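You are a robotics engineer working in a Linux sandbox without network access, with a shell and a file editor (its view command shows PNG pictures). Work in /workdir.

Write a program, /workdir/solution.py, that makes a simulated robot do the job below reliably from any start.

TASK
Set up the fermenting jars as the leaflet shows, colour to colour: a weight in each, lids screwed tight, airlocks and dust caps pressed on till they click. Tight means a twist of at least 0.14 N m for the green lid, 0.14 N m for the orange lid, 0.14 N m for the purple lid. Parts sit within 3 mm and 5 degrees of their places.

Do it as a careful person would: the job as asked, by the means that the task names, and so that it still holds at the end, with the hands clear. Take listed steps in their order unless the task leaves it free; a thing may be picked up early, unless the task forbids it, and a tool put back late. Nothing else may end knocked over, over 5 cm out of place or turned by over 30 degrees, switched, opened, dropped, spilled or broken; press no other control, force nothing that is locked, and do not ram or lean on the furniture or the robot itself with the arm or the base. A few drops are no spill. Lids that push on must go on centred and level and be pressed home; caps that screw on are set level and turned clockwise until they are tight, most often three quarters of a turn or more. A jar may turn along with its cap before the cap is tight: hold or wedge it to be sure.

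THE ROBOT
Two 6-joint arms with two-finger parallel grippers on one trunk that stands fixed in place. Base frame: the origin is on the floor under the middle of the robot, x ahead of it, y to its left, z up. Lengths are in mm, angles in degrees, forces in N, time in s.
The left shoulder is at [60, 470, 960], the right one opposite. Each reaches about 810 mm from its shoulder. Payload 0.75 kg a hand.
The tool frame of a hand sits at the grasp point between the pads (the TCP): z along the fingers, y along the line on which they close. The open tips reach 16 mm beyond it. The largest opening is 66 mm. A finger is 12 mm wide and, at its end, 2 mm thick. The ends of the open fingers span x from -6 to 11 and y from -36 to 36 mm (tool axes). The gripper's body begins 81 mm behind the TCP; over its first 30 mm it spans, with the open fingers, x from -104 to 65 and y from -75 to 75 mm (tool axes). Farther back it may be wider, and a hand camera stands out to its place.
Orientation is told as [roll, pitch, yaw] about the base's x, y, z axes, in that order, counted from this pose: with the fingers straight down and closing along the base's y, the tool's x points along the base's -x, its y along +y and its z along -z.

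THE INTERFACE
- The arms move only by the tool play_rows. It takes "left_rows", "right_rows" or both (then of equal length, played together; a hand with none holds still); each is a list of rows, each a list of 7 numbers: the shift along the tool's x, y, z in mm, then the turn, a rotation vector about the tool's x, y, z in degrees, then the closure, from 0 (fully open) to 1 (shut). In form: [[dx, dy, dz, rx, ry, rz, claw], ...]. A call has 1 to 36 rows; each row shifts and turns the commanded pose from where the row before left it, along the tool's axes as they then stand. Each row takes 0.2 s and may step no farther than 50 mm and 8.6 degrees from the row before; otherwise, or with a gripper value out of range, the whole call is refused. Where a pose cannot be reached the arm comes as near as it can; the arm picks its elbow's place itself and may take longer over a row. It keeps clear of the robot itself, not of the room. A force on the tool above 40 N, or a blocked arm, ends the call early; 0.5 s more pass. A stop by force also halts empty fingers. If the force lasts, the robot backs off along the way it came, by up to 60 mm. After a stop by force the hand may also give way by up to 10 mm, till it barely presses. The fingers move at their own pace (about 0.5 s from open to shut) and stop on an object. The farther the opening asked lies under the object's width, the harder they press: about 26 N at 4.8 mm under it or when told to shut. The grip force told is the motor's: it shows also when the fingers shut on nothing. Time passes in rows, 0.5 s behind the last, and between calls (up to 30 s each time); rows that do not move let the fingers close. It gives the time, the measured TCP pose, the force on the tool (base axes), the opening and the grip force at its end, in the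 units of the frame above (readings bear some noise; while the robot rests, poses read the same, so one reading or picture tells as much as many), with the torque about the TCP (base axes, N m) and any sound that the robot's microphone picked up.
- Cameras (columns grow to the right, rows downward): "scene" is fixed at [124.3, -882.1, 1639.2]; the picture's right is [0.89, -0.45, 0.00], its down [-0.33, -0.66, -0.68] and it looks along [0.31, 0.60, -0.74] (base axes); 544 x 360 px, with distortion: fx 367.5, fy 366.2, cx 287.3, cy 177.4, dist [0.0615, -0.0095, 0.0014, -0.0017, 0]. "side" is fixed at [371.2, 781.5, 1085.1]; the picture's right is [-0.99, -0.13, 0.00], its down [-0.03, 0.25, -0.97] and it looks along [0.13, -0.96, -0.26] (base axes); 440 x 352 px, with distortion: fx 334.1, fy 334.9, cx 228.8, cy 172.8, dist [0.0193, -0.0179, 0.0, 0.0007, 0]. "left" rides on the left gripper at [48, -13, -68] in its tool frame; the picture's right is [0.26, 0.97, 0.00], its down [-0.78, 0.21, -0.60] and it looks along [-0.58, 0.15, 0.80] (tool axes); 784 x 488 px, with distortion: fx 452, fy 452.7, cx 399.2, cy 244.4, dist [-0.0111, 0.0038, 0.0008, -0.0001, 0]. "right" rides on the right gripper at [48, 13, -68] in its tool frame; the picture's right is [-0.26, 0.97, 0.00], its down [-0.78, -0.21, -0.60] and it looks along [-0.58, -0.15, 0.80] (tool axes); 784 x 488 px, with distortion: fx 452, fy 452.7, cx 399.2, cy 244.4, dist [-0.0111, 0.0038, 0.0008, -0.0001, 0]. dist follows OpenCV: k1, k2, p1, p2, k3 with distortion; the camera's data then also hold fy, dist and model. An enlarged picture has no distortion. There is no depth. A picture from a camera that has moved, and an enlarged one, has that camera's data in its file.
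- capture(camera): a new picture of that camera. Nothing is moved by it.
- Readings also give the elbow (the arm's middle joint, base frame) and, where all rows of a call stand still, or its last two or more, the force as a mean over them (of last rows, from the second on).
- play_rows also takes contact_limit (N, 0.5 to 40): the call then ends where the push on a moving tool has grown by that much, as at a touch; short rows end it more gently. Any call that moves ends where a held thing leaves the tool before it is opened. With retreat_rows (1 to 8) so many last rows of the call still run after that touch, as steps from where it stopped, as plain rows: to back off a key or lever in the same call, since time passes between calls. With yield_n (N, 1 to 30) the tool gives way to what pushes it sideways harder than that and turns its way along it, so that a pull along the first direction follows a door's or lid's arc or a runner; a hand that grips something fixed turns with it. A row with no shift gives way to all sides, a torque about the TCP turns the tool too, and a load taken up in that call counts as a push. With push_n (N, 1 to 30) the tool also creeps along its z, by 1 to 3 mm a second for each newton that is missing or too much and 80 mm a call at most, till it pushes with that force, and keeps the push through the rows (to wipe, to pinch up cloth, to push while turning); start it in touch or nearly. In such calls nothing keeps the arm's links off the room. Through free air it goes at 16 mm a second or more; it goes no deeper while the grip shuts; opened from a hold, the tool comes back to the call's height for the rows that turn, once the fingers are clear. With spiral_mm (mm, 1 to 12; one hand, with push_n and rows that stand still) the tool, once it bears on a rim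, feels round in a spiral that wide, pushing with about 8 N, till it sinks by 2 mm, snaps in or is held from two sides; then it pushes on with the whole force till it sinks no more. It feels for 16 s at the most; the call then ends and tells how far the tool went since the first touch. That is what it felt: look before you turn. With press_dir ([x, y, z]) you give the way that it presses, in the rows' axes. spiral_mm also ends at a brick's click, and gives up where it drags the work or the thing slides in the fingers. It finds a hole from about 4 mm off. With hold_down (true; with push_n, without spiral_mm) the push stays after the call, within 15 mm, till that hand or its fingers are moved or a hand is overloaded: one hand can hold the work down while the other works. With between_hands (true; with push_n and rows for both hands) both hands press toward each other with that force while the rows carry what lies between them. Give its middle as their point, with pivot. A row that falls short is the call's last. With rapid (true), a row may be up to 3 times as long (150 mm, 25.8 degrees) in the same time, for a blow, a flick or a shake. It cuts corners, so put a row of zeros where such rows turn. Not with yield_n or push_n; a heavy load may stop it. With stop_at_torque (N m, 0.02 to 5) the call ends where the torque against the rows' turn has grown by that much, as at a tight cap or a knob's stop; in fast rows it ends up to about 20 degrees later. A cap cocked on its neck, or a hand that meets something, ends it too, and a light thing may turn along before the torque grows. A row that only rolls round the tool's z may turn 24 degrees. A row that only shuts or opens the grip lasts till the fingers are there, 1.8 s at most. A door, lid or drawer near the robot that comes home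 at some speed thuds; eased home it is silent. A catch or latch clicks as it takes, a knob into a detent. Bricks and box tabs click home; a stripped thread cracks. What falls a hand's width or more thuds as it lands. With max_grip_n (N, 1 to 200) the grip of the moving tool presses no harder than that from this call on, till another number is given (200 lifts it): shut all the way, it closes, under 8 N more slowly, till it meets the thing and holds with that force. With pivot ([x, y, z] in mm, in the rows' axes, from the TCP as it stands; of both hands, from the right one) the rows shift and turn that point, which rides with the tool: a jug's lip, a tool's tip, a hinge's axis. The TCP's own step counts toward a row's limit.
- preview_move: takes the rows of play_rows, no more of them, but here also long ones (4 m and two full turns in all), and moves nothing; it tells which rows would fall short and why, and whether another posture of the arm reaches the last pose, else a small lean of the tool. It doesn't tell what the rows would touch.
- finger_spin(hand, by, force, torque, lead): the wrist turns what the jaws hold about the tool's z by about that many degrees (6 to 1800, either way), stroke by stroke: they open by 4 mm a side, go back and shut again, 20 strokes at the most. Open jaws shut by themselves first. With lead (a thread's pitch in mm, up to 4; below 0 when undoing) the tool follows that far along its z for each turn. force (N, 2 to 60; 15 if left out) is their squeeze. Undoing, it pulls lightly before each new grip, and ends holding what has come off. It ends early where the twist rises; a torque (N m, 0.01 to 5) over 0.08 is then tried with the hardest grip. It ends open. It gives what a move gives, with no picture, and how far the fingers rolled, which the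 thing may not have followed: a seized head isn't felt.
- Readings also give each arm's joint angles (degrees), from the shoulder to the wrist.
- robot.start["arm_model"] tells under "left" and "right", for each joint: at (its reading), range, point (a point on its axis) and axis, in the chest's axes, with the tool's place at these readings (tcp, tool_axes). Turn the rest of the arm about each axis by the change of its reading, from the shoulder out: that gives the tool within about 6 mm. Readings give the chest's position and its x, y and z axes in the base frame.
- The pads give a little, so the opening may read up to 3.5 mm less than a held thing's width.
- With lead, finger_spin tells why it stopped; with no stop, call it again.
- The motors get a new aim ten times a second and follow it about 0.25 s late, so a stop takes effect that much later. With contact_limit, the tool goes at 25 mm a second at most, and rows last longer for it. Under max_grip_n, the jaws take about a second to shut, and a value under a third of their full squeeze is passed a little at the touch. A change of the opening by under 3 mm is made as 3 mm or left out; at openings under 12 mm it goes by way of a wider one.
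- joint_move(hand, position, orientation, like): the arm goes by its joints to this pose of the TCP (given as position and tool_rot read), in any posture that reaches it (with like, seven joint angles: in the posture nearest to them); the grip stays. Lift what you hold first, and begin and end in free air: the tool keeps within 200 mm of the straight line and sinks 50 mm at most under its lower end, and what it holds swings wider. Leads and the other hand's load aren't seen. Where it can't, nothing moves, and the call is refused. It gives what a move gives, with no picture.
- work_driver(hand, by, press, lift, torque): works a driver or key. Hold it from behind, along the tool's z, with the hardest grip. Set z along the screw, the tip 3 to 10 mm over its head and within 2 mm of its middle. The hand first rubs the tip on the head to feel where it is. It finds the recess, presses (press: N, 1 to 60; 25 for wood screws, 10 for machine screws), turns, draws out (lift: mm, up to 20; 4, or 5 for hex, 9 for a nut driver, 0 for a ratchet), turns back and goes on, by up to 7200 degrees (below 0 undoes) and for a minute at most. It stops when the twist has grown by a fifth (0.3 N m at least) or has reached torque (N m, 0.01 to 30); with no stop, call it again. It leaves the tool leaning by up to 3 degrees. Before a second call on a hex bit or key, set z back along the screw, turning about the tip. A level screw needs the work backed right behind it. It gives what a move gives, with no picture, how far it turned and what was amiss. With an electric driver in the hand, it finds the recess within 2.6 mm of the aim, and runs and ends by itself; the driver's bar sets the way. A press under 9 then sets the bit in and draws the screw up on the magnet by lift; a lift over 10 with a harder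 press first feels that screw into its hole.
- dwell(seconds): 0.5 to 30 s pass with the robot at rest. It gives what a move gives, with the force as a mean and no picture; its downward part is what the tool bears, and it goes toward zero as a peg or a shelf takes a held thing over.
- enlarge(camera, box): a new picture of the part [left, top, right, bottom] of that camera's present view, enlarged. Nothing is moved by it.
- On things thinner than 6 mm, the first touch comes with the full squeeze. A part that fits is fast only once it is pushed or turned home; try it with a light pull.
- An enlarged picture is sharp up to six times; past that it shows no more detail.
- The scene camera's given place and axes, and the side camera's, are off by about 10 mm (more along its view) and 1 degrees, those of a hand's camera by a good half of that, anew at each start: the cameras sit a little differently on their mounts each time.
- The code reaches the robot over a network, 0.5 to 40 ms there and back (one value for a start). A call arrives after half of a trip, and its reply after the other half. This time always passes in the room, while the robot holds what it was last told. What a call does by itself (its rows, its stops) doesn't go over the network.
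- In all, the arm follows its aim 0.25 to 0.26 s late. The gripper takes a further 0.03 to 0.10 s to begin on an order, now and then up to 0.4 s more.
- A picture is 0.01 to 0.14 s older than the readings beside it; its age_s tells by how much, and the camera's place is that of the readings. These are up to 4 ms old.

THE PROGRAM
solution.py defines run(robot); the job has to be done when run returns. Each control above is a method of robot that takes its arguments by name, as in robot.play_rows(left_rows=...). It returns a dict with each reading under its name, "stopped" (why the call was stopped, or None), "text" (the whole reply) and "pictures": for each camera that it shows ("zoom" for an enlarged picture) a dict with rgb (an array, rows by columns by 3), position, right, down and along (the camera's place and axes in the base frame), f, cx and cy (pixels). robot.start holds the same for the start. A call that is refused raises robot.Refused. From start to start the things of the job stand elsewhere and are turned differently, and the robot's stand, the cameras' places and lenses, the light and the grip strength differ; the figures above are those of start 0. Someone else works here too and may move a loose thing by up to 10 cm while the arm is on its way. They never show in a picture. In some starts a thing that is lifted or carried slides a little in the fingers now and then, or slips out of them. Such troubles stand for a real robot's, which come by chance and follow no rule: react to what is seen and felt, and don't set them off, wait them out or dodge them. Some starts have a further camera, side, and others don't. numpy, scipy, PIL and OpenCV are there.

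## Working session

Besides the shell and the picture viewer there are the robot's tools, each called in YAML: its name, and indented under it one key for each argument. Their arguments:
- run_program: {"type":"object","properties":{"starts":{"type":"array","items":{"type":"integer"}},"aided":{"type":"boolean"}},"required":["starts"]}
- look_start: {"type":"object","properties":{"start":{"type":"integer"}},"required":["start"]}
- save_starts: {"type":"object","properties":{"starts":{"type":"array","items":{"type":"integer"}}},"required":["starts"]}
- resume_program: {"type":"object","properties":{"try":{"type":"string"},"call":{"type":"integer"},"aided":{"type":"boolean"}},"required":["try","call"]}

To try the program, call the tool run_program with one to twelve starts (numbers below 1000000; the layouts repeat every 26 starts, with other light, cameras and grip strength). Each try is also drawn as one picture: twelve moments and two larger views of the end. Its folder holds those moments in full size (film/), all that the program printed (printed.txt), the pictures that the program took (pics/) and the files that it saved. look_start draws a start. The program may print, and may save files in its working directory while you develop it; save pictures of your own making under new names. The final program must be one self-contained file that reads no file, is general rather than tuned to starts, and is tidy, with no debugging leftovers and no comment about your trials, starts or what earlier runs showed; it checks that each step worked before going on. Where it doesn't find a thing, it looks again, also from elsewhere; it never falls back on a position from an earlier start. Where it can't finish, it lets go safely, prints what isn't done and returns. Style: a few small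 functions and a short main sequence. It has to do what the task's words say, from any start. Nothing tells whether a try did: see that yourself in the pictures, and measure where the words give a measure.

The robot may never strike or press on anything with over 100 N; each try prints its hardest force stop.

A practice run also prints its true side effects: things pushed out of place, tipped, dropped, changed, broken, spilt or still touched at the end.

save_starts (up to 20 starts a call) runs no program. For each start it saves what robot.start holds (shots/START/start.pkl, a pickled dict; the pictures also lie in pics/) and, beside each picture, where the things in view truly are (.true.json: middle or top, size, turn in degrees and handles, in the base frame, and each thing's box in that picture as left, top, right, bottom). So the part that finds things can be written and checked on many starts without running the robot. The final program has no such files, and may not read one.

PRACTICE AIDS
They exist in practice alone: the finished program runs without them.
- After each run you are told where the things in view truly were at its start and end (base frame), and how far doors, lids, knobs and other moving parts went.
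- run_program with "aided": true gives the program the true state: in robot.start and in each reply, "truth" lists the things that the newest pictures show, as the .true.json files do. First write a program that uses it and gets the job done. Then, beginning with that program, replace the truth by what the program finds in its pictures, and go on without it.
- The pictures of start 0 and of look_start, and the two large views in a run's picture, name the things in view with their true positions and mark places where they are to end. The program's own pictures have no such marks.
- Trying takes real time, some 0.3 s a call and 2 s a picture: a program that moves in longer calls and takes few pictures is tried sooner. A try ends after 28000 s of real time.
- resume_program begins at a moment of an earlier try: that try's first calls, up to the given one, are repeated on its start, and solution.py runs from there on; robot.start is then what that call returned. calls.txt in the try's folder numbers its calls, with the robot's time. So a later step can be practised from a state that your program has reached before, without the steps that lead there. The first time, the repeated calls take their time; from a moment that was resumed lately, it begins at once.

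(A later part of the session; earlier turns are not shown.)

```bash
cd /workdir && cat src/c_things.py src/d_vision.py
```

```text
# ---------------------------------------------------------------- the things and their outlines
#
# An outline is an array with a row for each point on a visible edge: the point, the edge's
# tangent, the direction out of the surface, the mix of red, green and blue that drops in that
# direction, and the edge's role.

COLOURS = ("green", "orange", "purple")   # in the order of the holder's wells
HUES = {"green": (62, 160), "orange": (4, 44), "purple": (245, 345)}
TINT = {"green": (-0.5, 1, -0.5), "orange": (0.6, 0, -0.6), "purple": (0.5, -1, 0.5), "white": (0.6, 0.2, -0.1)}
RINGS = {**TINT, "orange": (1.5, -1.95, 0.45)}   # against the holder's wood
LIGHT, BLUE, WOOD = np.full(3, 1 / 3), np.array([0, 0, 1]), (1, 0, -1)
FAINT, PLAIN, PAINTED = 0, 1, 2   # may not show; must show; must show, with the thing's colour inside
WELL_PITCH, HOLDER_HALF = 95.0, np.array([150, 47.5])


def edges(points, *columns):
    vectors = [np.broadcast_to(column, points.shape) for column in columns[:3]]
    return np.column_stack([points, *vectors, np.full(len(points), columns[3])])


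def arc(eye, radius, z, part, signal, role=PLAIN, count=20, centre=(0, 0)):
    """The near or far part of a level circle as seen from the eye, or all of it."""
    toward = eye[:2] - centre
    half = np.arccos(min(radius / norm(toward), 1))
    low, high = {"near": (0.12 - half, half - 0.12), "far": (half + 0.12, 2 * np.pi - half - 0.12), "all": (0, 2 * np.pi)}[part]
    count = max(0, int(count * (high - low) / np.pi))
    angles = np.arctan2(toward[1], toward[0]) + low + (high - low) * (np.arange(count) + 0.5) / max(count, 1)
    out = np.column_stack([np.cos(angles), np.sin(angles), 0 * angles])
    return edges(out * radius + [*centre, z], out[:, [1, 0, 2]] * [-1, 1, 0], out, signal, role)


def straight(a, b, out, signal, role=PLAIN, count=12):
    return edges(np.linspace(a, b, 2 * count + 1)[1::2], np.subtract(b, a), out, signal, role)


def flanks(eye, radius, low, high, signal, role=PLAIN, count=3):
    """The two side lines of an upright cylinder."""
    count *= bool(norm(eye[:2]) > 1.3 * radius)
    angles = np.arctan2(eye[1], eye[0]) + np.arccos(min(radius / norm(eye[:2]), 1)) * np.array([-1, 1])
    outs = np.column_stack([np.cos(angles), np.sin(angles), 0 * angles])
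    return np.vstack([straight(out * radius + UP * low, out * radius + UP * high, out, signal, role, count) for out in outs])


def drum(eye, thing, radius, low, high, signal, role, count=20, chamfer=0.0):
    """A solid cylinder. Off the table it is seen at flat angles, at which its top may glare."""
    steep = eye[2] - high > norm(eye[:2])
    top = (radius, high - chamfer) if steep else (radius - chamfer, high)
    return np.vstack([arc(eye, *top, "far", signal, FAINT if thing.on and not steep else role, count),
                      arc(eye, radius, low, "near", signal, role, count),
                      flanks(eye, radius, low, high - chamfer, signal, role, count // 7)])


def hidden(points, eye, centre, radius, low, high):
    """Which points an upright cylinder hides from the eye."""
    ray = eye - points
    rise = np.where(np.abs(ray[:, 2]) < 1e-6, 1e-6, ray[:, 2])
    enter, leave = np.sort([(low - points[:, 2]) / rise, (high - points[:, 2]) / rise], axis=0).clip(0, 1)
    nearest = np.clip(((centre - points[:, :2]) * ray[:, :2]).sum(1) / norm(ray[:, :2]) ** 2, enter, leave)
    return (leave > enter) & (norm(points[:, :2] + nearest[:, None] * ray[:, :2] - centre) < radius)


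def holder_outline(eye, thing):
    parts = [arc(eye, 37.3, 30, "all", RINGS[colour], FAINT if colour == "orange" else PLAIN, 14, (WELL_PITCH * (n - 1), 0))
             for n, colour in enumerate(COLOURS)]
    for axis, side in product((0, 1), (-1, 1)):
        out, along = np.eye(3)[axis] * side, np.eye(3)[1 - axis] * (HOLDER_HALF[1 - axis] - 3)
        middle = out * HOLDER_HALF[axis] + UP * (30 if eye @ out < HOLDER_HALF[axis] else 0)
        parts.append(straight(middle - along, middle + along, out, WOOD, PLAIN if middle[2] else FAINT, 8 + 12 * axis))
    outline = np.vstack(parts)
    for jar in thing.bears:
        outline = outline[~hidden(outline[:, :3], eye, jar.local[:2, 3], 32, 6, 120)]
    return outline


def jar_outline(eye, thing):
    colour = thing.colour
    if thing.seated and eye[2] - 110 > 0.7 * norm(eye[:2]):   # from above, go by the glass rim
        return np.vstack([arc(eye, 26, 110, "all", BLUE, PLAIN), arc(eye, 23, 110, "near", (1, 0, -1), PLAIN)])
    food = {"green": (0.3, 0.7, -1), "orange": TINT["orange"], "purple": (1, -1, 0)}[colour]
    band = np.array({"green": (-1, 0.8, 0), "orange": TINT["orange"], "purple": (-0.3, -0.5, 1)}[colour])
    ends = [arc(eye, 26.6, 4.6, "near" if eye[2] > 4.6 else "far", food, PLAIN, 14),
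            arc(eye, 26.6, 82, "far" if eye[2] > 82 else "near", food, PLAIN if norm(eye) < 300 or thing.fallen else FAINT, 14)]
    parts = [flanks(eye, 26.6, 5, 42, food, PLAIN, 5), *ends, flanks(eye, 30.2, 55.8, 70, band, PAINTED, 4)]
    if thing.fallen:
        parts.append(flanks(eye, 26, 97, 108, BLUE, FAINT))
    else:
        parts.append(arc(eye, 26.6, 82, "near", (0, 0.3, 0.5), FAINT, 14))
    if colour != "orange":
        parts += [arc(eye, 30.2, 55.8, "near", band * np.sign(eye[2] - 55.8), PLAIN if thing.fallen else PAINTED),
                  arc(eye, 30.2, 70, "near", -band * np.sign(eye[2] - 70))]
    return np.vstack([part[part[:, 2] > 30 * thing.seated] for part in parts])


def weight_outline(eye, thing):
    signal = BLUE if thing.on else TINT["white"]
    disc = arc(eye, 21.2, 6, "far", signal, PLAIN if thing.on else PAINTED)
    if not thing.seated:
        disc = np.vstack([disc, arc(eye, 21.2, 0.5, "near", signal)])
    knob = arc(eye, 5.5, 26, "near", LIGHT, PLAIN if isinstance(thing.on, Arm) else FAINT, 12)
    return np.vstack([disc[~hidden(disc[:, :3], eye, 0, 9, 7, 28)], knob])


def lid_outline(eye, thing):
    tint = np.array(TINT[thing.colour])
    rim = np.vstack([drum(eye, thing, 30, 0, 16.2, tint, PAINTED), arc(eye, 30, 16.2, "near", 0.7 * LIGHT, FAINT)])
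    return np.vstack([rim[~hidden(rim[:, :3], eye, 0, 13, 16, 29.5)], drum(eye, thing, 11.3, 16.2, 28, -tint, PLAIN, 14)])


def airlock_outline(eye, thing):
    tint = np.array((1, -1, 0) if thing.colour == "orange" else TINT[thing.colour])
    parts = [arc(eye, 15.7, 25.3, "near", -tint, PLAIN, 16), arc(eye, 15.7, 25.3, "far", tint, FAINT, 10),
             arc(eye, 15.5, 72, "all", LIGHT, FAINT, 10), arc(eye, 13, 72, "all", -LIGHT, FAINT, 10)]
    if not thing.seated:
        return np.vstack([*parts, arc(eye, 15.7, 15.6, "near", tint, PAINTED, 16), flanks(eye, 15.7, 15.6, 25.3, tint)])
    lid = lid_outline(eye + UP * AIRLOCK.seat_z, thing)   # against which the collar doesn't show
    lid[:, 2] -= AIRLOCK.seat_z
    return np.vstack([*parts, lid[~hidden(lid[:, :3], eye, 0, 17, 15, 72)]])


def cap_outline(eye, thing):
    return np.vstack([drum(eye, thing, 19.5, 0, 18, TINT[thing.colour], PAINTED, chamfer=1.5),
                      arc(eye, 18, 18, "near", LIGHT, FAINT)])


def fingers_outline(gap):
    lines = [((7.7, 2.7, 14.4), (12.3, 12.4, -8), (1, 0, 0)), ((5.6, 0, 15.92), (-0.6, 0, 15.92), (0, -1, 0)),
             ((-3.1, 0.2, 13.9), (-15.9, 3.76, -22), (-1, -1, 0))]
    return np.vstack([straight(*(np.array(line) + [(0, gap / 2, 0), (0, gap / 2, 0), (0, 0, 0)]) * (1, side, 1), -LIGHT)
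                      for line in lines for side in (-1, 1)])


@dataclass(eq=False)
class Kind:
    name: str
    outline: callable
    radius: float
    height: float
    paint_z: float            # height of the middle of its coloured surface
    grip_z: float             # height of the pads above its foot
    width: float = 0.0        # the opening that reads when it is held
    opening: float = WIDEST   # the opening to take it with
    weight: float = 0.0
    rest_z: float = TABLE     # where its foot is before it is taken
    side: str = "right"       # the arm that usually fits it
    tilts: tuple = (0,)       # tilts of the hand that suit it, the best first
    base: "Kind" = None       # what it goes on
    seat_z: float = 0.0       # height of its foot above the foot of that, when home
    travel: float = 0.0       # how far it goes down from the first touch till it is home

    @property
    def home_z(self):
        return self.base.home_z + self.seat_z if self.base else TABLE


HOLDER = Kind("holder", holder_outline, 47.5, 30, 30, grip_z=23, weight=6.5, tilts=(35, 40, 45, 30, 50))
JAR = Kind("jar", jar_outline, 30, 110, 63, grip_z=78, width=59, weight=3.3, side="left",
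           tilts=(35, 40, 30, 45, 50), base=HOLDER, seat_z=6, travel=24)
WEIGHT = Kind("weight", weight_outline, 21, 26, 7, grip_z=19, width=13, opening=23, weight=0.4,
              tilts=(0, 10), base=JAR, seat_z=82, travel=28)
LID = Kind("lid", lid_outline, 30, 28, 14, grip_z=10, width=57.5, tilts=(0, 10, 20, 30), base=JAR, seat_z=97, travel=13)
AIRLOCK = Kind("airlock", airlock_outline, 16, 72, 21, grip_z=42, width=29, opening=48, rest_z=TABLE + 6,
               tilts=(20, 25, 30, 35, 40, 45, 50, 54, 57, 60), base=LID, seat_z=14, travel=14)
CAP = Kind("dust cap", cap_outline, 19.5, 18, 15, grip_z=12, width=37, opening=58, side="left",
           tilts=(20, 25, 30, 35, 40, 45, 50), base=AIRLOCK, seat_z=59, travel=13)


@dataclass(eq=False)
class Thing:
    kind: Kind
    colour: str
    on: object = None         # the thing or the arm that bears it, if not the table
    local: np.ndarray = None  # the pose of its foot on that, or in the base frame
    target: "Thing" = None    # what it belongs on
    origin: "Thing" = None    # itself as it stood when it was last taken
    bears: list = field(default_factory=list)
    done: bool = False

    def __str__(self):
        if self.kind is WEIGHT:
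            return f"weight for the {self.target}"
        return self.kind.name if self.kind is HOLDER else f"{self.colour} {self.kind.name}"

    @property
    def pose(self):
        return self.local if self.on is None else self.on.pose @ self.local

    @property
    def at(self):
        return self.pose[:3, 3]

    @property
    def seated(self):
        return isinstance(self.on, Thing)

    @property
    def fallen(self):
        return self.local is not None and self.pose[2, 2] < 0.5

    @property
    def seat(self):
        """Where its foot belongs."""
        return self.seat_at(self.target.pose) if self.kind is JAR else self.target.at + UP * self.kind.seat_z

    def seat_at(self, place):
        """Where its foot would belong with the holder at this place."""
        if self.kind is JAR:
            return apply(place, np.array([WELL_PITCH * (COLOURS.index(self.colour) - 1), 0, JAR.seat_z]))
        return self.target.seat_at(place) + UP * self.kind.seat_z

    def put(self, pose, on):
        if self.seated:
            self.on.bears.remove(self)
        self.on, self.local = on, pose if on is None else inv(on.pose) @ pose
        if self.seated:
            on.bears.append(self)


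@dataclass
class Block:
    """An obstacle: a rectangle with rounded sides that reaches from the table up to top."""
    pose: np.ndarray
    half: tuple
    radius: float
    top: float

    def distance(self, points):
        flat = np.abs((points[..., :2] - self.pose[:2, 3]) @ self.pose[:2, :2]) - self.half
        side, above = norm(flat.clip(0)) + flat.max(-1).clip(max=0) - self.radius, points[..., 2] - self.top
        return np.where((side > 0) & (above > 0), np.hypot(side, above), np.maximum(side, above))


ON_ITS_SIDE = frame([-JAR.height / 2, 0, 0], rot([0, 90, 0]))


def lying(middle, heading):
    """The pose of a jar that lies on the table with its mouth toward the heading."""
    return upright([*middle[:2], TABLE + JAR.radius], heading) @ ON_ITS_SIDE


def footprint(thing):
    top = thing.at[2] + thing.kind.height
    if thing.fallen:
        return Block(thing.pose @ inv(ON_ITS_SIDE), (JAR.height / 2, JAR.radius), 0, TABLE + 2 * JAR.radius)
    if thing.kind is HOLDER:
        return Block(thing.pose, HOLDER_HALF, 0, top)
    return Block(frame(thing.at), (0, 0), thing.kind.radius, top)


# ---------------------------------------------------------------- seeing

WORK_AREA = np.array([(250, -640), (900, 420)])
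GOOD = 0.7   # share of an outline that has to be found
ROUGHLY_THERE = np.array([30, 30, 25, 5, 5, 1e-3])
STANDING = np.array([12, 12, 0.7, 0.3, 0.3, 3])
AROUND = [(0, 0, 0), (4, 0, 0), (-4, 0, 0), (0, 4, 0), (0, -4, 0)]


@dataclass
class Match:
    """An outline fitted to a picture: the pose, and the edge pixels found for its points."""
    pose: np.ndarray
    quality: float
    points: np.ndarray = None
    pixels: np.ndarray = None
    normals: np.ndarray = None
    weights: np.ndarray = None


class Camera:
    """What a hand's camera would see at some joint angles."""

    def __init__(self, arm, q, gap):
        self.arm, self.q, self.gap, self.lens = arm, q, gap, arm.optics
        self.free = np.ones(self.lens["rgb"].shape[:2], np.uint8)
        for side, n in product((-1, 1), range(len(FINGER) - 1)):
            corners = (FINGER[n:n + 2].reshape(-1, 3) + (0, gap / 2, 0)) * (1, side, 1)
            hull = cv2.convexHull(np.int32(self.pixels(inv(arm.lens()), corners).clip(-3000, 3000)))
            cv2.fillPoly(self.free, [hull], 0)
            cv2.polylines(self.free, [hull], True, 0, 11)
        self.pose = arm.tool(q) @ arm.lens()

    def pixels(self, pose, points):
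        """Where points appear that are given in a frame with this pose in the camera's."""
        lens, points = self.lens, apply(pose, points)
        x, y = (points[..., n] / np.maximum(points[..., 2], 1) for n in (0, 1))
        k1, k2, p1, p2 = lens["dist"][:4]
        r2 = np.minimum(x * x + y * y, 3)
        radial = 1 + k1 * r2 + k2 * r2 * r2
        x, y = x * radial + 2 * p1 * x * y + p2 * (r2 + 2 * x * x), y * radial + p1 * (r2 + 2 * y * y) + 2 * p2 * x * y
        return np.stack([x * lens["f"] + lens["cx"], y * lens["fy"] + lens["cy"]], -1)

    def shows(self, pixels):
        return (sample(self.free, pixels) > 0) & (pixels > 3).all(-1) & (pixels < np.array(self.free.shape[::-1]) - 4).all(-1)

    def project(self, pose, outline):
        """The pixels of an outline's points and its outward normals in the picture."""
        pose, points = inv(self.pose) @ pose, outline[:, :3]
        pixels = self.pixels(pose, points)
        along, out = (self.pixels(pose, points + 1e-3 * outline[:, n:n + 3]) - pixels for n in (3, 6))
        normals = along[:, ::-1] * (-1, 1) / (norm(along)[:, None] + 1e-12)
        return pixels, normals * np.sign((normals * out).sum(1))[:, None]

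    def visible(self, thing, pose, others):
        """The part of the thing's outline that nothing hides, and what share of the sure edges that is."""
        eye = self.pose[:3, 3]
        outline = thing.kind.outline(apply(inv(pose), eye), thing)
        points = apply(pose, outline[:, :3])
        seen = self.shows(self.pixels(inv(self.pose), points))
        for other in others:
            if other not in (thing, thing.on) and other.kind is not HOLDER and not (thing.kind is HOLDER and other.seated):
                foot = other.at if other.on is not self.arm else apply(self.arm.tool(self.q), other.local[:3, 3])
                seen &= ~hidden(points, eye, foot[:2], other.kind.radius + 1.5, foot[2], foot[2] + other.kind.height + 1)
        sure = outline[:, 12] != FAINT
        return outline[seen], (seen & sure).sum() / max(sure.sum(), 1)


def sample(image, pixels):
    column, row = np.moveaxis(np.rint(pixels).astype(int), -1, 0)
    return image.reshape(-1, *image.shape[2:]).take(np.ravel_multi_index((row, column), image.shape[:2], mode="clip"), 0)


def paint_masks(rgb):
    """For each of the parts' colours, the pixels that may have it."""
    hue, saturation, value = np.moveaxis(cv2.cvtColor(rgb, cv2.COLOR_RGB2HSV), -1, 0)
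    masks = {colour: (hue > low) & (hue < high) & (saturation > 0.2) & (value > 25) for colour, (low, high) in HUES.items()}
    around = cv2.resize(cv2.medianBlur(np.uint8(value[::4, ::4]), 41), value.shape[::-1])
    masks["white"] = (saturation < 0.25) & (value > np.minimum(1.12 * around, 240))
    return masks


class View(Camera):
    """A picture from a hand's camera."""

    def __init__(self, arm, rgb=None):
        super().__init__(arm, arm.q, arm.gap)
        if rgb is None:
            rgb = arm.robot.capture(camera=arm.side)["pictures"][arm.side]["rgb"]
        self.rgb = cv2.GaussianBlur(np.float32(rgb), (0, 0), 0.8)
        self.paint = paint_masks(self.rgb)
        self.slopes = np.stack(np.gradient(cv2.GaussianBlur(self.rgb, (0, 0), 3)[::2, ::2], axis=(1, 0)), -1) / 2

    def find_edges(self, pose, outline, reach):
        """For each point, the strongest fitting edge within reach pixels across the outline."""
        pixels, normals = self.project(pose, outline)
        offsets = np.arange(-reach - 1.5, reach + 1.6, 0.5)
        probes = np.float32(pixels[:, None] + offsets[:, None] * normals[:, None])
        colours = cv2.remap(self.rgb, probes, None, cv2.INTER_LINEAR, borderMode=cv2.BORDER_REPLICATE)
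        signal = (colours * outline[:, None, 9:12]).sum(2)
        drop, offsets = (signal[:, :-4] - signal[:, 4:]) / 2, offsets[2:-2]
        best = (drop * (1 - 0.4 * np.abs(offsets) / reach))[:, 1:-1].argmax(1) + 1
        before, peak, after = (drop[np.arange(len(best)), best + n] for n in (-1, 0, 1))
        offset = offsets[best] + 0.5 * np.clip((before - after) / (2 * (before - 2 * peak + after) - 1e-9), -1, 1)
        return pixels + offset[:, None] * normals, normals, np.clip(peak / 2 - 0.7, 0, 1)

    def misfit(self, pose_in_camera, match):
        return ((self.pixels(pose_in_camera, match.points) - match.pixels) * match.normals).sum(1)

    def fit(self, thing, guess, sigma, others=(), reaches=(9, 5, 3, 2)):
        """Fits the thing's outline, moving it from the guess by about sigma along and about its own axes."""
        pivot, to_camera, step = frame(UP * thing.kind.grip_z), inv(self.pose), np.zeros(6)
        moved = lambda step: guess @ nudged(pivot, step) @ inv(pivot)
        sigma = sigma[[2, 1, 0, 5, 4, 3]] if thing.fallen else sigma
        zoom = max(1.0, 200 / norm(apply(to_camera @ guess, UP * thing.kind.paint_z)))
        for reach in np.round(zoom * np.array(reaches)):
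            outline, _ = self.visible(thing, moved(step), others)
            if (outline[:, 12] != FAINT).sum() < 8:
                return Match(guess, 0.0)
            match = Match(None, 0.0, outline[:, :3], *self.find_edges(moved(step), outline, reach))
            step = solve(lambda x: self.misfit(to_camera @ moved(x), match), match.weights / 4 / zoom ** 2, step, sigma, reach / 3)
        match.pose, role = moved(step), outline[:, 12]
        found = (np.abs(self.misfit(to_camera @ match.pose, match)) < 1.1 * zoom) & (match.weights > 0.1)
        if thing.colour in self.paint:
            found &= (role != PAINTED) | sample(self.paint[thing.colour], match.pixels - 3 * zoom * match.normals)
        match.quality = found[role != FAINT].mean()
        return match

    def best_fit(self, thing, shifts, sigma, others=()):
        """The first sure fit from the thing's supposed place moved by each of the shifts, or else the best one."""
        matches = []
        for shift in shifts:
            matches.append(self.fit(thing, shifted(thing.pose, shift), sigma, others))
            if matches[-1].quality > 0.9:
                break
        return max(matches, key=lambda match: match.quality + 0.1 * (match is matches[0]))

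    def seeds(self, thing):
        """Places on the table from which the thing would show its colour somewhere in the picture."""
        rows, columns = np.nonzero(cv2.erode(np.uint8(self.paint[thing.colour]) * self.free, np.ones((3, 3))))
        rays = np.column_stack([(columns - self.lens["cx"]) / self.lens["f"], (rows - self.lens["cy"]) / self.lens["fy"],
                                np.ones(len(rows))]) @ self.pose[:3, :3].T
        ranges = (thing.kind.rest_z + thing.kind.paint_z - self.pose[2, 3]) / np.minimum(rays[:, 2], -1e-3)
        spots = self.pose[:2, 3] + ranges[:, None] * rays[:, :2]
        spots = spots[(ranges * norm(rays) < 480) & (spots > WORK_AREA[0]).all(1) & (spots < WORK_AREA[1]).all(1)]
        cells, counts = np.unique(spots // 40 @ (1, 1j), return_counts=True)
        return [(cell.real * 40 + 20, cell.imag * 40 + 20, thing.kind.rest_z) for cell in cells[counts > 30]]

    def best_near(self, thing, seed):
        """The score and pose at which the thing's outline best lies on the picture's edges, around a seed."""
        outline = thing.kind.outline(apply(inv(seed), self.pose[:3, 3]), thing)
        outline = outline[outline[:, 12] != FAINT][::2]
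        shifts = np.mgrid[-32:33:4, -32:33:4, :1].reshape(3, -1).T
        pixels = self.pixels(inv(self.pose), apply(seed, outline[:, :3]) + shifts[:, None])
        mixes = outline[:, 9:12, None] * self.project(seed, outline)[1][:, None]
        scores = np.clip(-np.einsum("spcd,pcd->sp", sample(self.slopes, pixels / 2), mixes) / 3, -0.5, 1) * self.shows(pixels)
        scores = scores.sum(1) / max(len(outline), 1) * (1.5 if thing.kind is HOLDER else 1)
        return scores.max(), shifted(seed, shifts[scores.argmax()])

    def detect(self, thing, sigma, others=()):
        """The poses, apart from the other things, at which a thing like this is in the picture, the surest first."""
        blocks = [footprint(other) for other in others if other.on is None]
        apart = lambda point, by: all(block.distance(np.array(point)) > by for block in blocks)
        seeds = [seed for seed in self.seeds(thing) if apart(seed, -10)]
        guesses = [upright(seed) for seed in seeds]
        if thing.kind is HOLDER:
            seeds = seeds[::3] + ([] if thing.local is None else [thing.at])
            guesses = [upright(seed, yaw) for seed, yaw in product(seeds, range(-135, -44, 3))]
        elif thing.fallen:
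            guesses = [lying(seed, heading) for seed, heading in product(seeds, range(0, 360, 10))]
        tried, matches = [], []
        for score, pose in sorted((self.best_near(thing, guess) for guess in guesses), key=lambda peak: -peak[0]):
            new = all(norm(pose[:2, 3] - other) > 12 for other in tried)
            if score > 0.35 and len(tried) < 5 and new and apart(pose[:3, 3], thing.kind.radius - 10):
                tried.append(pose[:2, 3])
                match = self.fit(thing, pose, sigma, reaches=(12, 8, 5, 3, 2))
                level = abs(match.pose[2, 3] - pose[2, 3]) < sigma[2] + 2
                sure = match.quality > (0.88 if thing.kind is HOLDER else GOOD)
                if sure and level and self.visible(thing, match.pose, ())[1] > enough(thing):
                    matches.append(match)
        return sorted(matches, key=lambda match: -match.quality)


def enough(thing):
    """The share of a thing's outline that has to be in view to go by it."""
    return 0.3 if thing.kind is HOLDER else 0.55


def fit_mount(arm, views):
    """Finds where the camera truly sits on the hand from the open fingers' outline in its pictures."""
    view, outline = View(arm, np.mean([view.rgb for view in views], axis=0)), fingers_outline(views[0].gap)
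    shifts = np.mgrid[-18:19:1.5, -13.5:14:1.5, -24:25:1.5].reshape(3, -1).T
    slopes = np.stack(np.gradient(cv2.GaussianBlur(view.rgb.mean(2), (0, 0), 5), axis=(1, 0)), -1)
    slopes = sample(slopes, view.pixels(inv(arm.mount), outline[:, :3] - shifts[:, None]))
    scores = np.tanh((slopes * view.project(arm.pose, outline)[1]).sum(2) / 3).sum(1)
    fits = []
    for shift in shifts[np.argsort(-scores)[:12]]:
        step = np.r_[shift, 0, 0, 0]
        for reach in (14, 7, 3, 2):
            match = Match(None, 0.0, outline[:, :3], *view.find_edges(view.pose @ inv(nudged(arm.mount, step)), outline, reach))
            misfit = lambda x: view.misfit(inv(nudged(arm.mount, x)), match)
            step = solve(misfit, match.weights, step, [7, 7, 8, 0.6, 0.6, 0.6], reach / 3)
        fits.append((match.weights @ np.exp(-misfit(step) ** 2), step))
    arm.mount = nudged(arm.mount, max(fits, key=lambda fit: fit[0])[1])
    for view in views:
        Camera.__init__(view, arm, view.q, view.gap)


ARM_ERRORS = np.r_[1.5, 1, 1, 3, 3, 3, 5, 5, 5, 0.5, 0.5, 0.5, 0.4, 0.3, 0.3, 0.4, 0.4, 0.4]


def adjust(arms, sightings, scales):
    """Fits the arms' errors and the things' places to all sightings (view, thing, match) at once."""
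    things = list(dict.fromkeys(thing for _, thing, _ in sightings))
    views = list(dict.fromkeys(view for view, _, _ in sightings))
    weights = np.concatenate([match.weights / 3 for _, _, match in sightings])
    sigma = np.r_[ARM_ERRORS, ARM_ERRORS, np.ravel([(50, 50, 5 if thing.kind is HOLDER else 1e-3) for thing in things])]

    def unpack(x):
        steps = x[36:].reshape(-1, 3)
        return (dict(zip(arms, x[:36].reshape(2, 18))),
                {thing: nudged(thing.pose, np.r_[step[:2], 0, 0, 0, step[2]]) for thing, step in zip(things, steps)})

    def misfit(x):
        errors, poses = unpack(x)
        to_camera = {view: inv(view.arm.tool(view.q, errors[view.arm]) @ view.arm.lens(errors[view.arm])) for view in views}
        return np.concatenate([view.misfit(to_camera[view] @ poses[thing], match) for view, thing, match in sightings])

    x = np.r_[arms[0].errors, arms[1].errors, np.zeros(3 * len(things))]
    for scale in scales:
        x = solve(misfit, weights, x, sigma, scale)
    errors, poses = unpack(x)
    for arm in arms:
        arm.errors = errors[arm]
    for thing in things:
        thing.put(poses[thing], None)
    for view in views:
        view.pose = view.arm.tool(view.q) @ view.arm.lens()


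def sightings_of(things, views, others):
    """All good fits of the things, at their known places, in the views."""
    in_view = [(view, thing) for view, thing in product(views, things)
               if norm(view.pose[:3, 3] - thing.at) < 480 and view.visible(thing, thing.pose, others)[1] > enough(thing)]
    fits = [(view, thing, view.fit(thing, thing.pose, STANDING, others)) for view, thing in in_view]
    return [fit for fit in fits if fit[2].quality > GOOD], len(fits)


def find(thing, views, others):
    """Puts the thing where the views agree best that it stands; tells whether there is such a place."""
    best, tried, others = 0.0, [], [other for other in others if other is not thing]
    ways = [thing]
    if thing.kind is JAR and thing.local is not None:   # it may have fallen over
        ways = [replace(thing, local=pose) for pose in (upright(thing.at), lying(thing.at, 0))]
    for view in views:
        for match in [match for way in ways for match in view.detect(way, STANDING, others)]:
            trial = replace(thing, on=None, local=match.pose)
            if all(norm(trial.at - spot) > 10 for spot in tried):
                tried.append(trial.at)
                good, count = sightings_of([trial], views, others)
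                support = sum(fit[2].quality for fit in good) - 0.4 * count
                if support > best:
                    best = support
                    thing.put(match.pose, None)
        if best > 1:
            break
    return best > 0


def calibrate(arms, things, views):
    """Finds the things and the arms' errors: roughly from the plainest things, then finely from all."""
    for arm in arms:
        fit_mount(arm, [view for view in views if view.arm is arm])
    sightings = []
    for thing in things:
        if thing.kind in (LID, CAP) or (thing.kind is JAR and thing.colour != "orange"):
            seen = [(view, thing, match) for view in views for match in view.detect(thing, ROUGHLY_THERE)[:1]]
            if seen:
                spots = np.array([match.pose[:2, 3] for _, _, match in seen])
                support = (norm(spots - spots[:, None]) < 70) @ [(match.quality - GOOD) ** 2 for _, _, match in seen]
                thing.put(frame([*spots[support.argmax()], TABLE]), None)
                sightings += [fit for fit, spot in zip(seen, spots) if norm(spot - thing.at[:2]) < 70]
    adjust(arms, sightings, (100, 40, 20, 10, 5, 3))
    for thing in things:
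        known = [other for other in things if other.local is not None]
        if thing.local is None or not sightings_of([thing], views, known)[0]:
            thing.local = None
            find(thing, views, known)
    known = [thing for thing in things if thing.local is not None]
    adjust(arms, sightings_of(known, views, known)[0], (8, 4, 2, 1.5))
```

```bash
cd /workdir && cat src/e_bench.py
```

```text
# ---------------------------------------------------------------- getting about and looking

def box(*ranges):
    """Points on the faces of a box."""
    points = np.array(list(product(*(np.linspace(low, high, int((high - low) / 15) + 2) for low, high in ranges))))
    return points[((points == points.min(0)) | (points == points.max(0))).any(1)]


HAND = np.vstack([box((-27, 29), (-62, 62), (-80, -55)), box((-20, 20), (-75, 75), (-110, -80)),
                  box((-106, -50), (-30, 30), (-150, -102)), box((25, 68), (-30, 30), (-92, -60)),
                  box((-35, 35), (-35, 35), (-170, -110))])
TABLE_TOP = Block(frame(), (2000, 2000), 0, TABLE)
SURROUNDINGS = [Block(frame(), (182, 700), 0, 834),   # the robot's trunk, and the cluttered parts of the table
                Block(frame([950, 350, 0]), (200, 500), 0, 950), Block(frame([550, 620, 0]), (300, 200), 0, 900)]
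HOMES = {"left": frame([300, 330, 1020], attitude(-30, 0)), "right": frame([330, -450, 1000], attitude(5, 0))}
SURVEY = {"right": [(523, -376, 1000, -49, -20), (574, -416, 1000, 68, 0), (315, -447, 920, 66, -10),
                    (547, -325, 960, 12, -10), (513, -353, 1000, 68, -20), (355, -291, 960, 55, -20),
                    (417, -93, 960, 41, 10), (375, -62, 960, 16, 0)],
          "left": [(338, 124, 1000, -46, -20), (397, 89, 960, -101, -20), (488, 103, 960, -112, 20),
                   (473, 116, 960, -74, 20), (490, 210, 960, -57, -10), (431, 187, 960, -3, -10),
                   (445, 155, 1000, 20, -20), (424, 183, 960, 30, 0)]}   # TCP, azimuth and tilt
IN_VIEW = np.array([(0, 0, 80), (-25, 0, 130), (-55, 0, 190), (-90, 0, 260)])   # in the tool frame, near to far


def clearance(poses, opening, blocks, held=None):
    """How near a hand at these poses comes to the blocks, and its body to the table."""
    finger = np.linspace(FINGER[:-1], FINGER[1:], 3).reshape(-1, 3) + (0, opening / 2, 0)
    parts = [HAND, finger, finger * (1, -1, 1)]
    if held:
        half = HOLDER_HALF if held.kind is HOLDER else [0.9 * held.kind.radius] * 2
        parts.append(apply(held.local, box((-half[0], half[0]), (-half[1], half[1]), (0, held.kind.height))))
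    points = np.array([apply(pose, np.vstack(parts)) for pose in poses])
    lowest_body, points = points[:, :len(HAND), 2].min(), points.reshape(-1, 3)
    gaps = [block.distance(points[points[:, 2] < block.top + 25]).min(initial=25) for block in blocks]
    return min([lowest_body - TABLE, *gaps])


class Bench:
    """The two arms, and what is known of the things on the table."""

    def __init__(self, robot):
        self.arms = [Arm(robot, side) for side in ("left", "right")]
        self.busy, self.fixtures = None, list(SURROUNDINGS)
        self.holder, self.holder_place, self.parts = Thing(HOLDER, "orange"), None, []
        made = {(HOLDER, colour): self.holder for colour in COLOURS}
        for kind in (JAR, WEIGHT, LID, AIRLOCK, CAP):
            for colour in COLOURS[::-1] if kind.side == "left" else COLOURS:   # the arm's farthest well first
                made[kind, colour] = Thing(kind, "white" if kind is WEIGHT else colour, target=made[kind.base, colour])
                self.parts.append(made[kind, colour])

    @property
    def known(self):
        return [thing for thing in [self.holder, *self.parts] if thing.local is not None]

    def arms_for(self, kind):
        return sorted(self.arms, key=lambda arm: arm.side != kind.side)

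    def blocks(self, *but):
        return self.fixtures + [footprint(thing) for thing in self.known if thing not in but]

    def go(self, arm, goal):
        """Moves to the joint angles goal, rising as far as it takes to pass over everything."""
        if goal is None:
            raise Trouble(f"the {arm.side} arm doesn't reach")
        if self.busy is not arm:
            self.withdraw()
        self.busy, blocks = arm, self.blocks(arm.held) + [TABLE_TOP]
        room = lambda path: clearance(map(arm.tool, path), max(arm.gap, arm.opening), blocks, arm.held)
        for height in np.arange(min(arm.pose[2, 3], arm.tool(goal)[2, 3]), 1120, 25):
            up, down = arm.ascent(arm.q, height), arm.ascent(goal, height)
            if up and down:
                across = swing(up[-1], down[-1])
                if room(across) > 20 and room(up + down) > min(2, room([arm.q, goal]) - 1):
                    arm.follow(up[1:] + across + down[-2::-1])
                    return arm.jump(arm.q)
        raise Trouble(f"the {arm.side} arm finds no free way")

    def withdraw(self):
        if self.busy:
            self.go(self.busy, self.busy.joints(HOMES[self.busy.side]))
        self.busy = None

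    def look(self, arm, q):
        if np.abs(q - arm.q).max() > 1.5 or abs(arm.gap - arm.opening) > 3:
            self.go(arm, q)
        return View(arm)

    def survey(self):
        for arm in self.arms:
            arm.jump(arm.joints(HOMES[arm.side]))
        views = [self.look(arm, arm.joints(frame(row[:3], attitude(*row[3:]))))
                 for arm in self.arms[::-1] for row in SURVEY[arm.side]]
        things = sorted([self.holder, *self.parts], key=lambda thing: thing.kind is WEIGHT)
        calibrate(self.arms, things, views)
        for thing in things:
            if thing.local is None:
                self.search(thing, np.mean([other.at for other in self.known if other.kind is thing.kind] or [(550, -100, 0)], 0))
        rack = [thing.at for thing in things if thing.kind is AIRLOCK]
        along = rack[2] - rack[1]
        self.fixtures.append(Block(upright(np.mean(rack, 0), np.degrees(np.arctan2(along[1], along[0]))), (98, 22), 0, TABLE + 21))

    def vantages(self, arm, point, hand=None, spots=IN_VIEW):
        """Rows of free joint angles, near to far, from which to look at the point; first from this pose of the hand."""
        facing = lambda axes: [frame(point - axes @ spot, axes) for spot in spots]
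        rows = [] if hand is None else [[backed(hand, by) for by in (0, 15, 30, 50)] + facing(hand[:3, :3])]
        rows += [facing(attitude(arm.bearing(point) + turn, tilt)) for turn in (0, -40, 40, -80, 80) for tilt in (15, 0, 30)]
        for row in rows:
            places = (arm.joints(pose, reach=600) for pose in row)
            yield (q for q in places if q is not None and clearance([arm.tool(q)], arm.opening, self.blocks()) > 8)

    def measure(self, view, thing, sigma=STANDING):
        """Corrects the thing's place from a picture; tells whether it is there."""
        match = view.best_fit(thing, AROUND, sigma, self.known)
        if match.quality > GOOD:
            thing.put(match.pose if thing.fallen else upright(match.pose[:3, 3], yaw_of(match.pose)), thing.on)
        return match.quality > GOOD

    def in_view(self, camera, thing):
        return camera.visible(thing, thing.pose, self.known)[1] > enough(thing) + 0.1

    def locate(self, arm, thing, hand=None, sigma=STANDING, spots=IN_VIEW):
        """Measures the thing's place, if it can be from this pose of the hand, and gives the picture.

        A loose thing is searched for. For a seated one that isn't made out, the holder is measured instead.
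        """
        rows = self.vantages(arm, apply(thing.pose, UP * thing.kind.paint_z), hand, spots)
        places = (next((q for q in row if self.in_view(Camera(arm, q, arm.opening), thing)), None) for row in rows)
        for q in islice((q for q in places if q is not None), 3):
            view = self.look(arm, q)
            if self.measure(view, thing, sigma) or (thing.on is None and find(thing, [view], self.known)):
                return view
        return self.locate(arm, self.holder) if thing.seated else self.search(thing, thing.at)

    def review(self, point):
        """Makes sure of the loose parts around a point, as someone may have moved them."""
        left = [part for part in self.parts if part in self.known and part.on is None and norm((part.at - point)[:2]) < 300]
        while left:
            part, *left = sorted(left, key=lambda part: part.at[1])
            arm = self.arms[int(part.at[1] < 0)]
            arm.opening = WIDEST
            view = self.locate(arm, part, spots=IN_VIEW[:1:-1])
            left = [other for other in left if not (self.in_view(view, other) and self.measure(view, other))]

    def search(self, thing, start):
        """Looks over the table for a thing, from the point start outward."""
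        grid = [np.array([x, y, TABLE]) for x, y in product((380, 540, 700), range(-500, 341, 140))]
        for point in [np.r_[start[:2], TABLE], *sorted(grid, key=lambda point: norm((point - start)[:2]))]:
            arm = self.arms[int(point[1] < 0)]
            arm.opening = WIDEST
            for q in islice((q for row in self.vantages(arm, point, spots=IN_VIEW[:1:-1]) for q in row), 1):
                view = self.look(arm, q)
                if find(thing, [view], self.known):
                    return view
        raise Trouble(f"the {thing} is nowhere to be seen")
```

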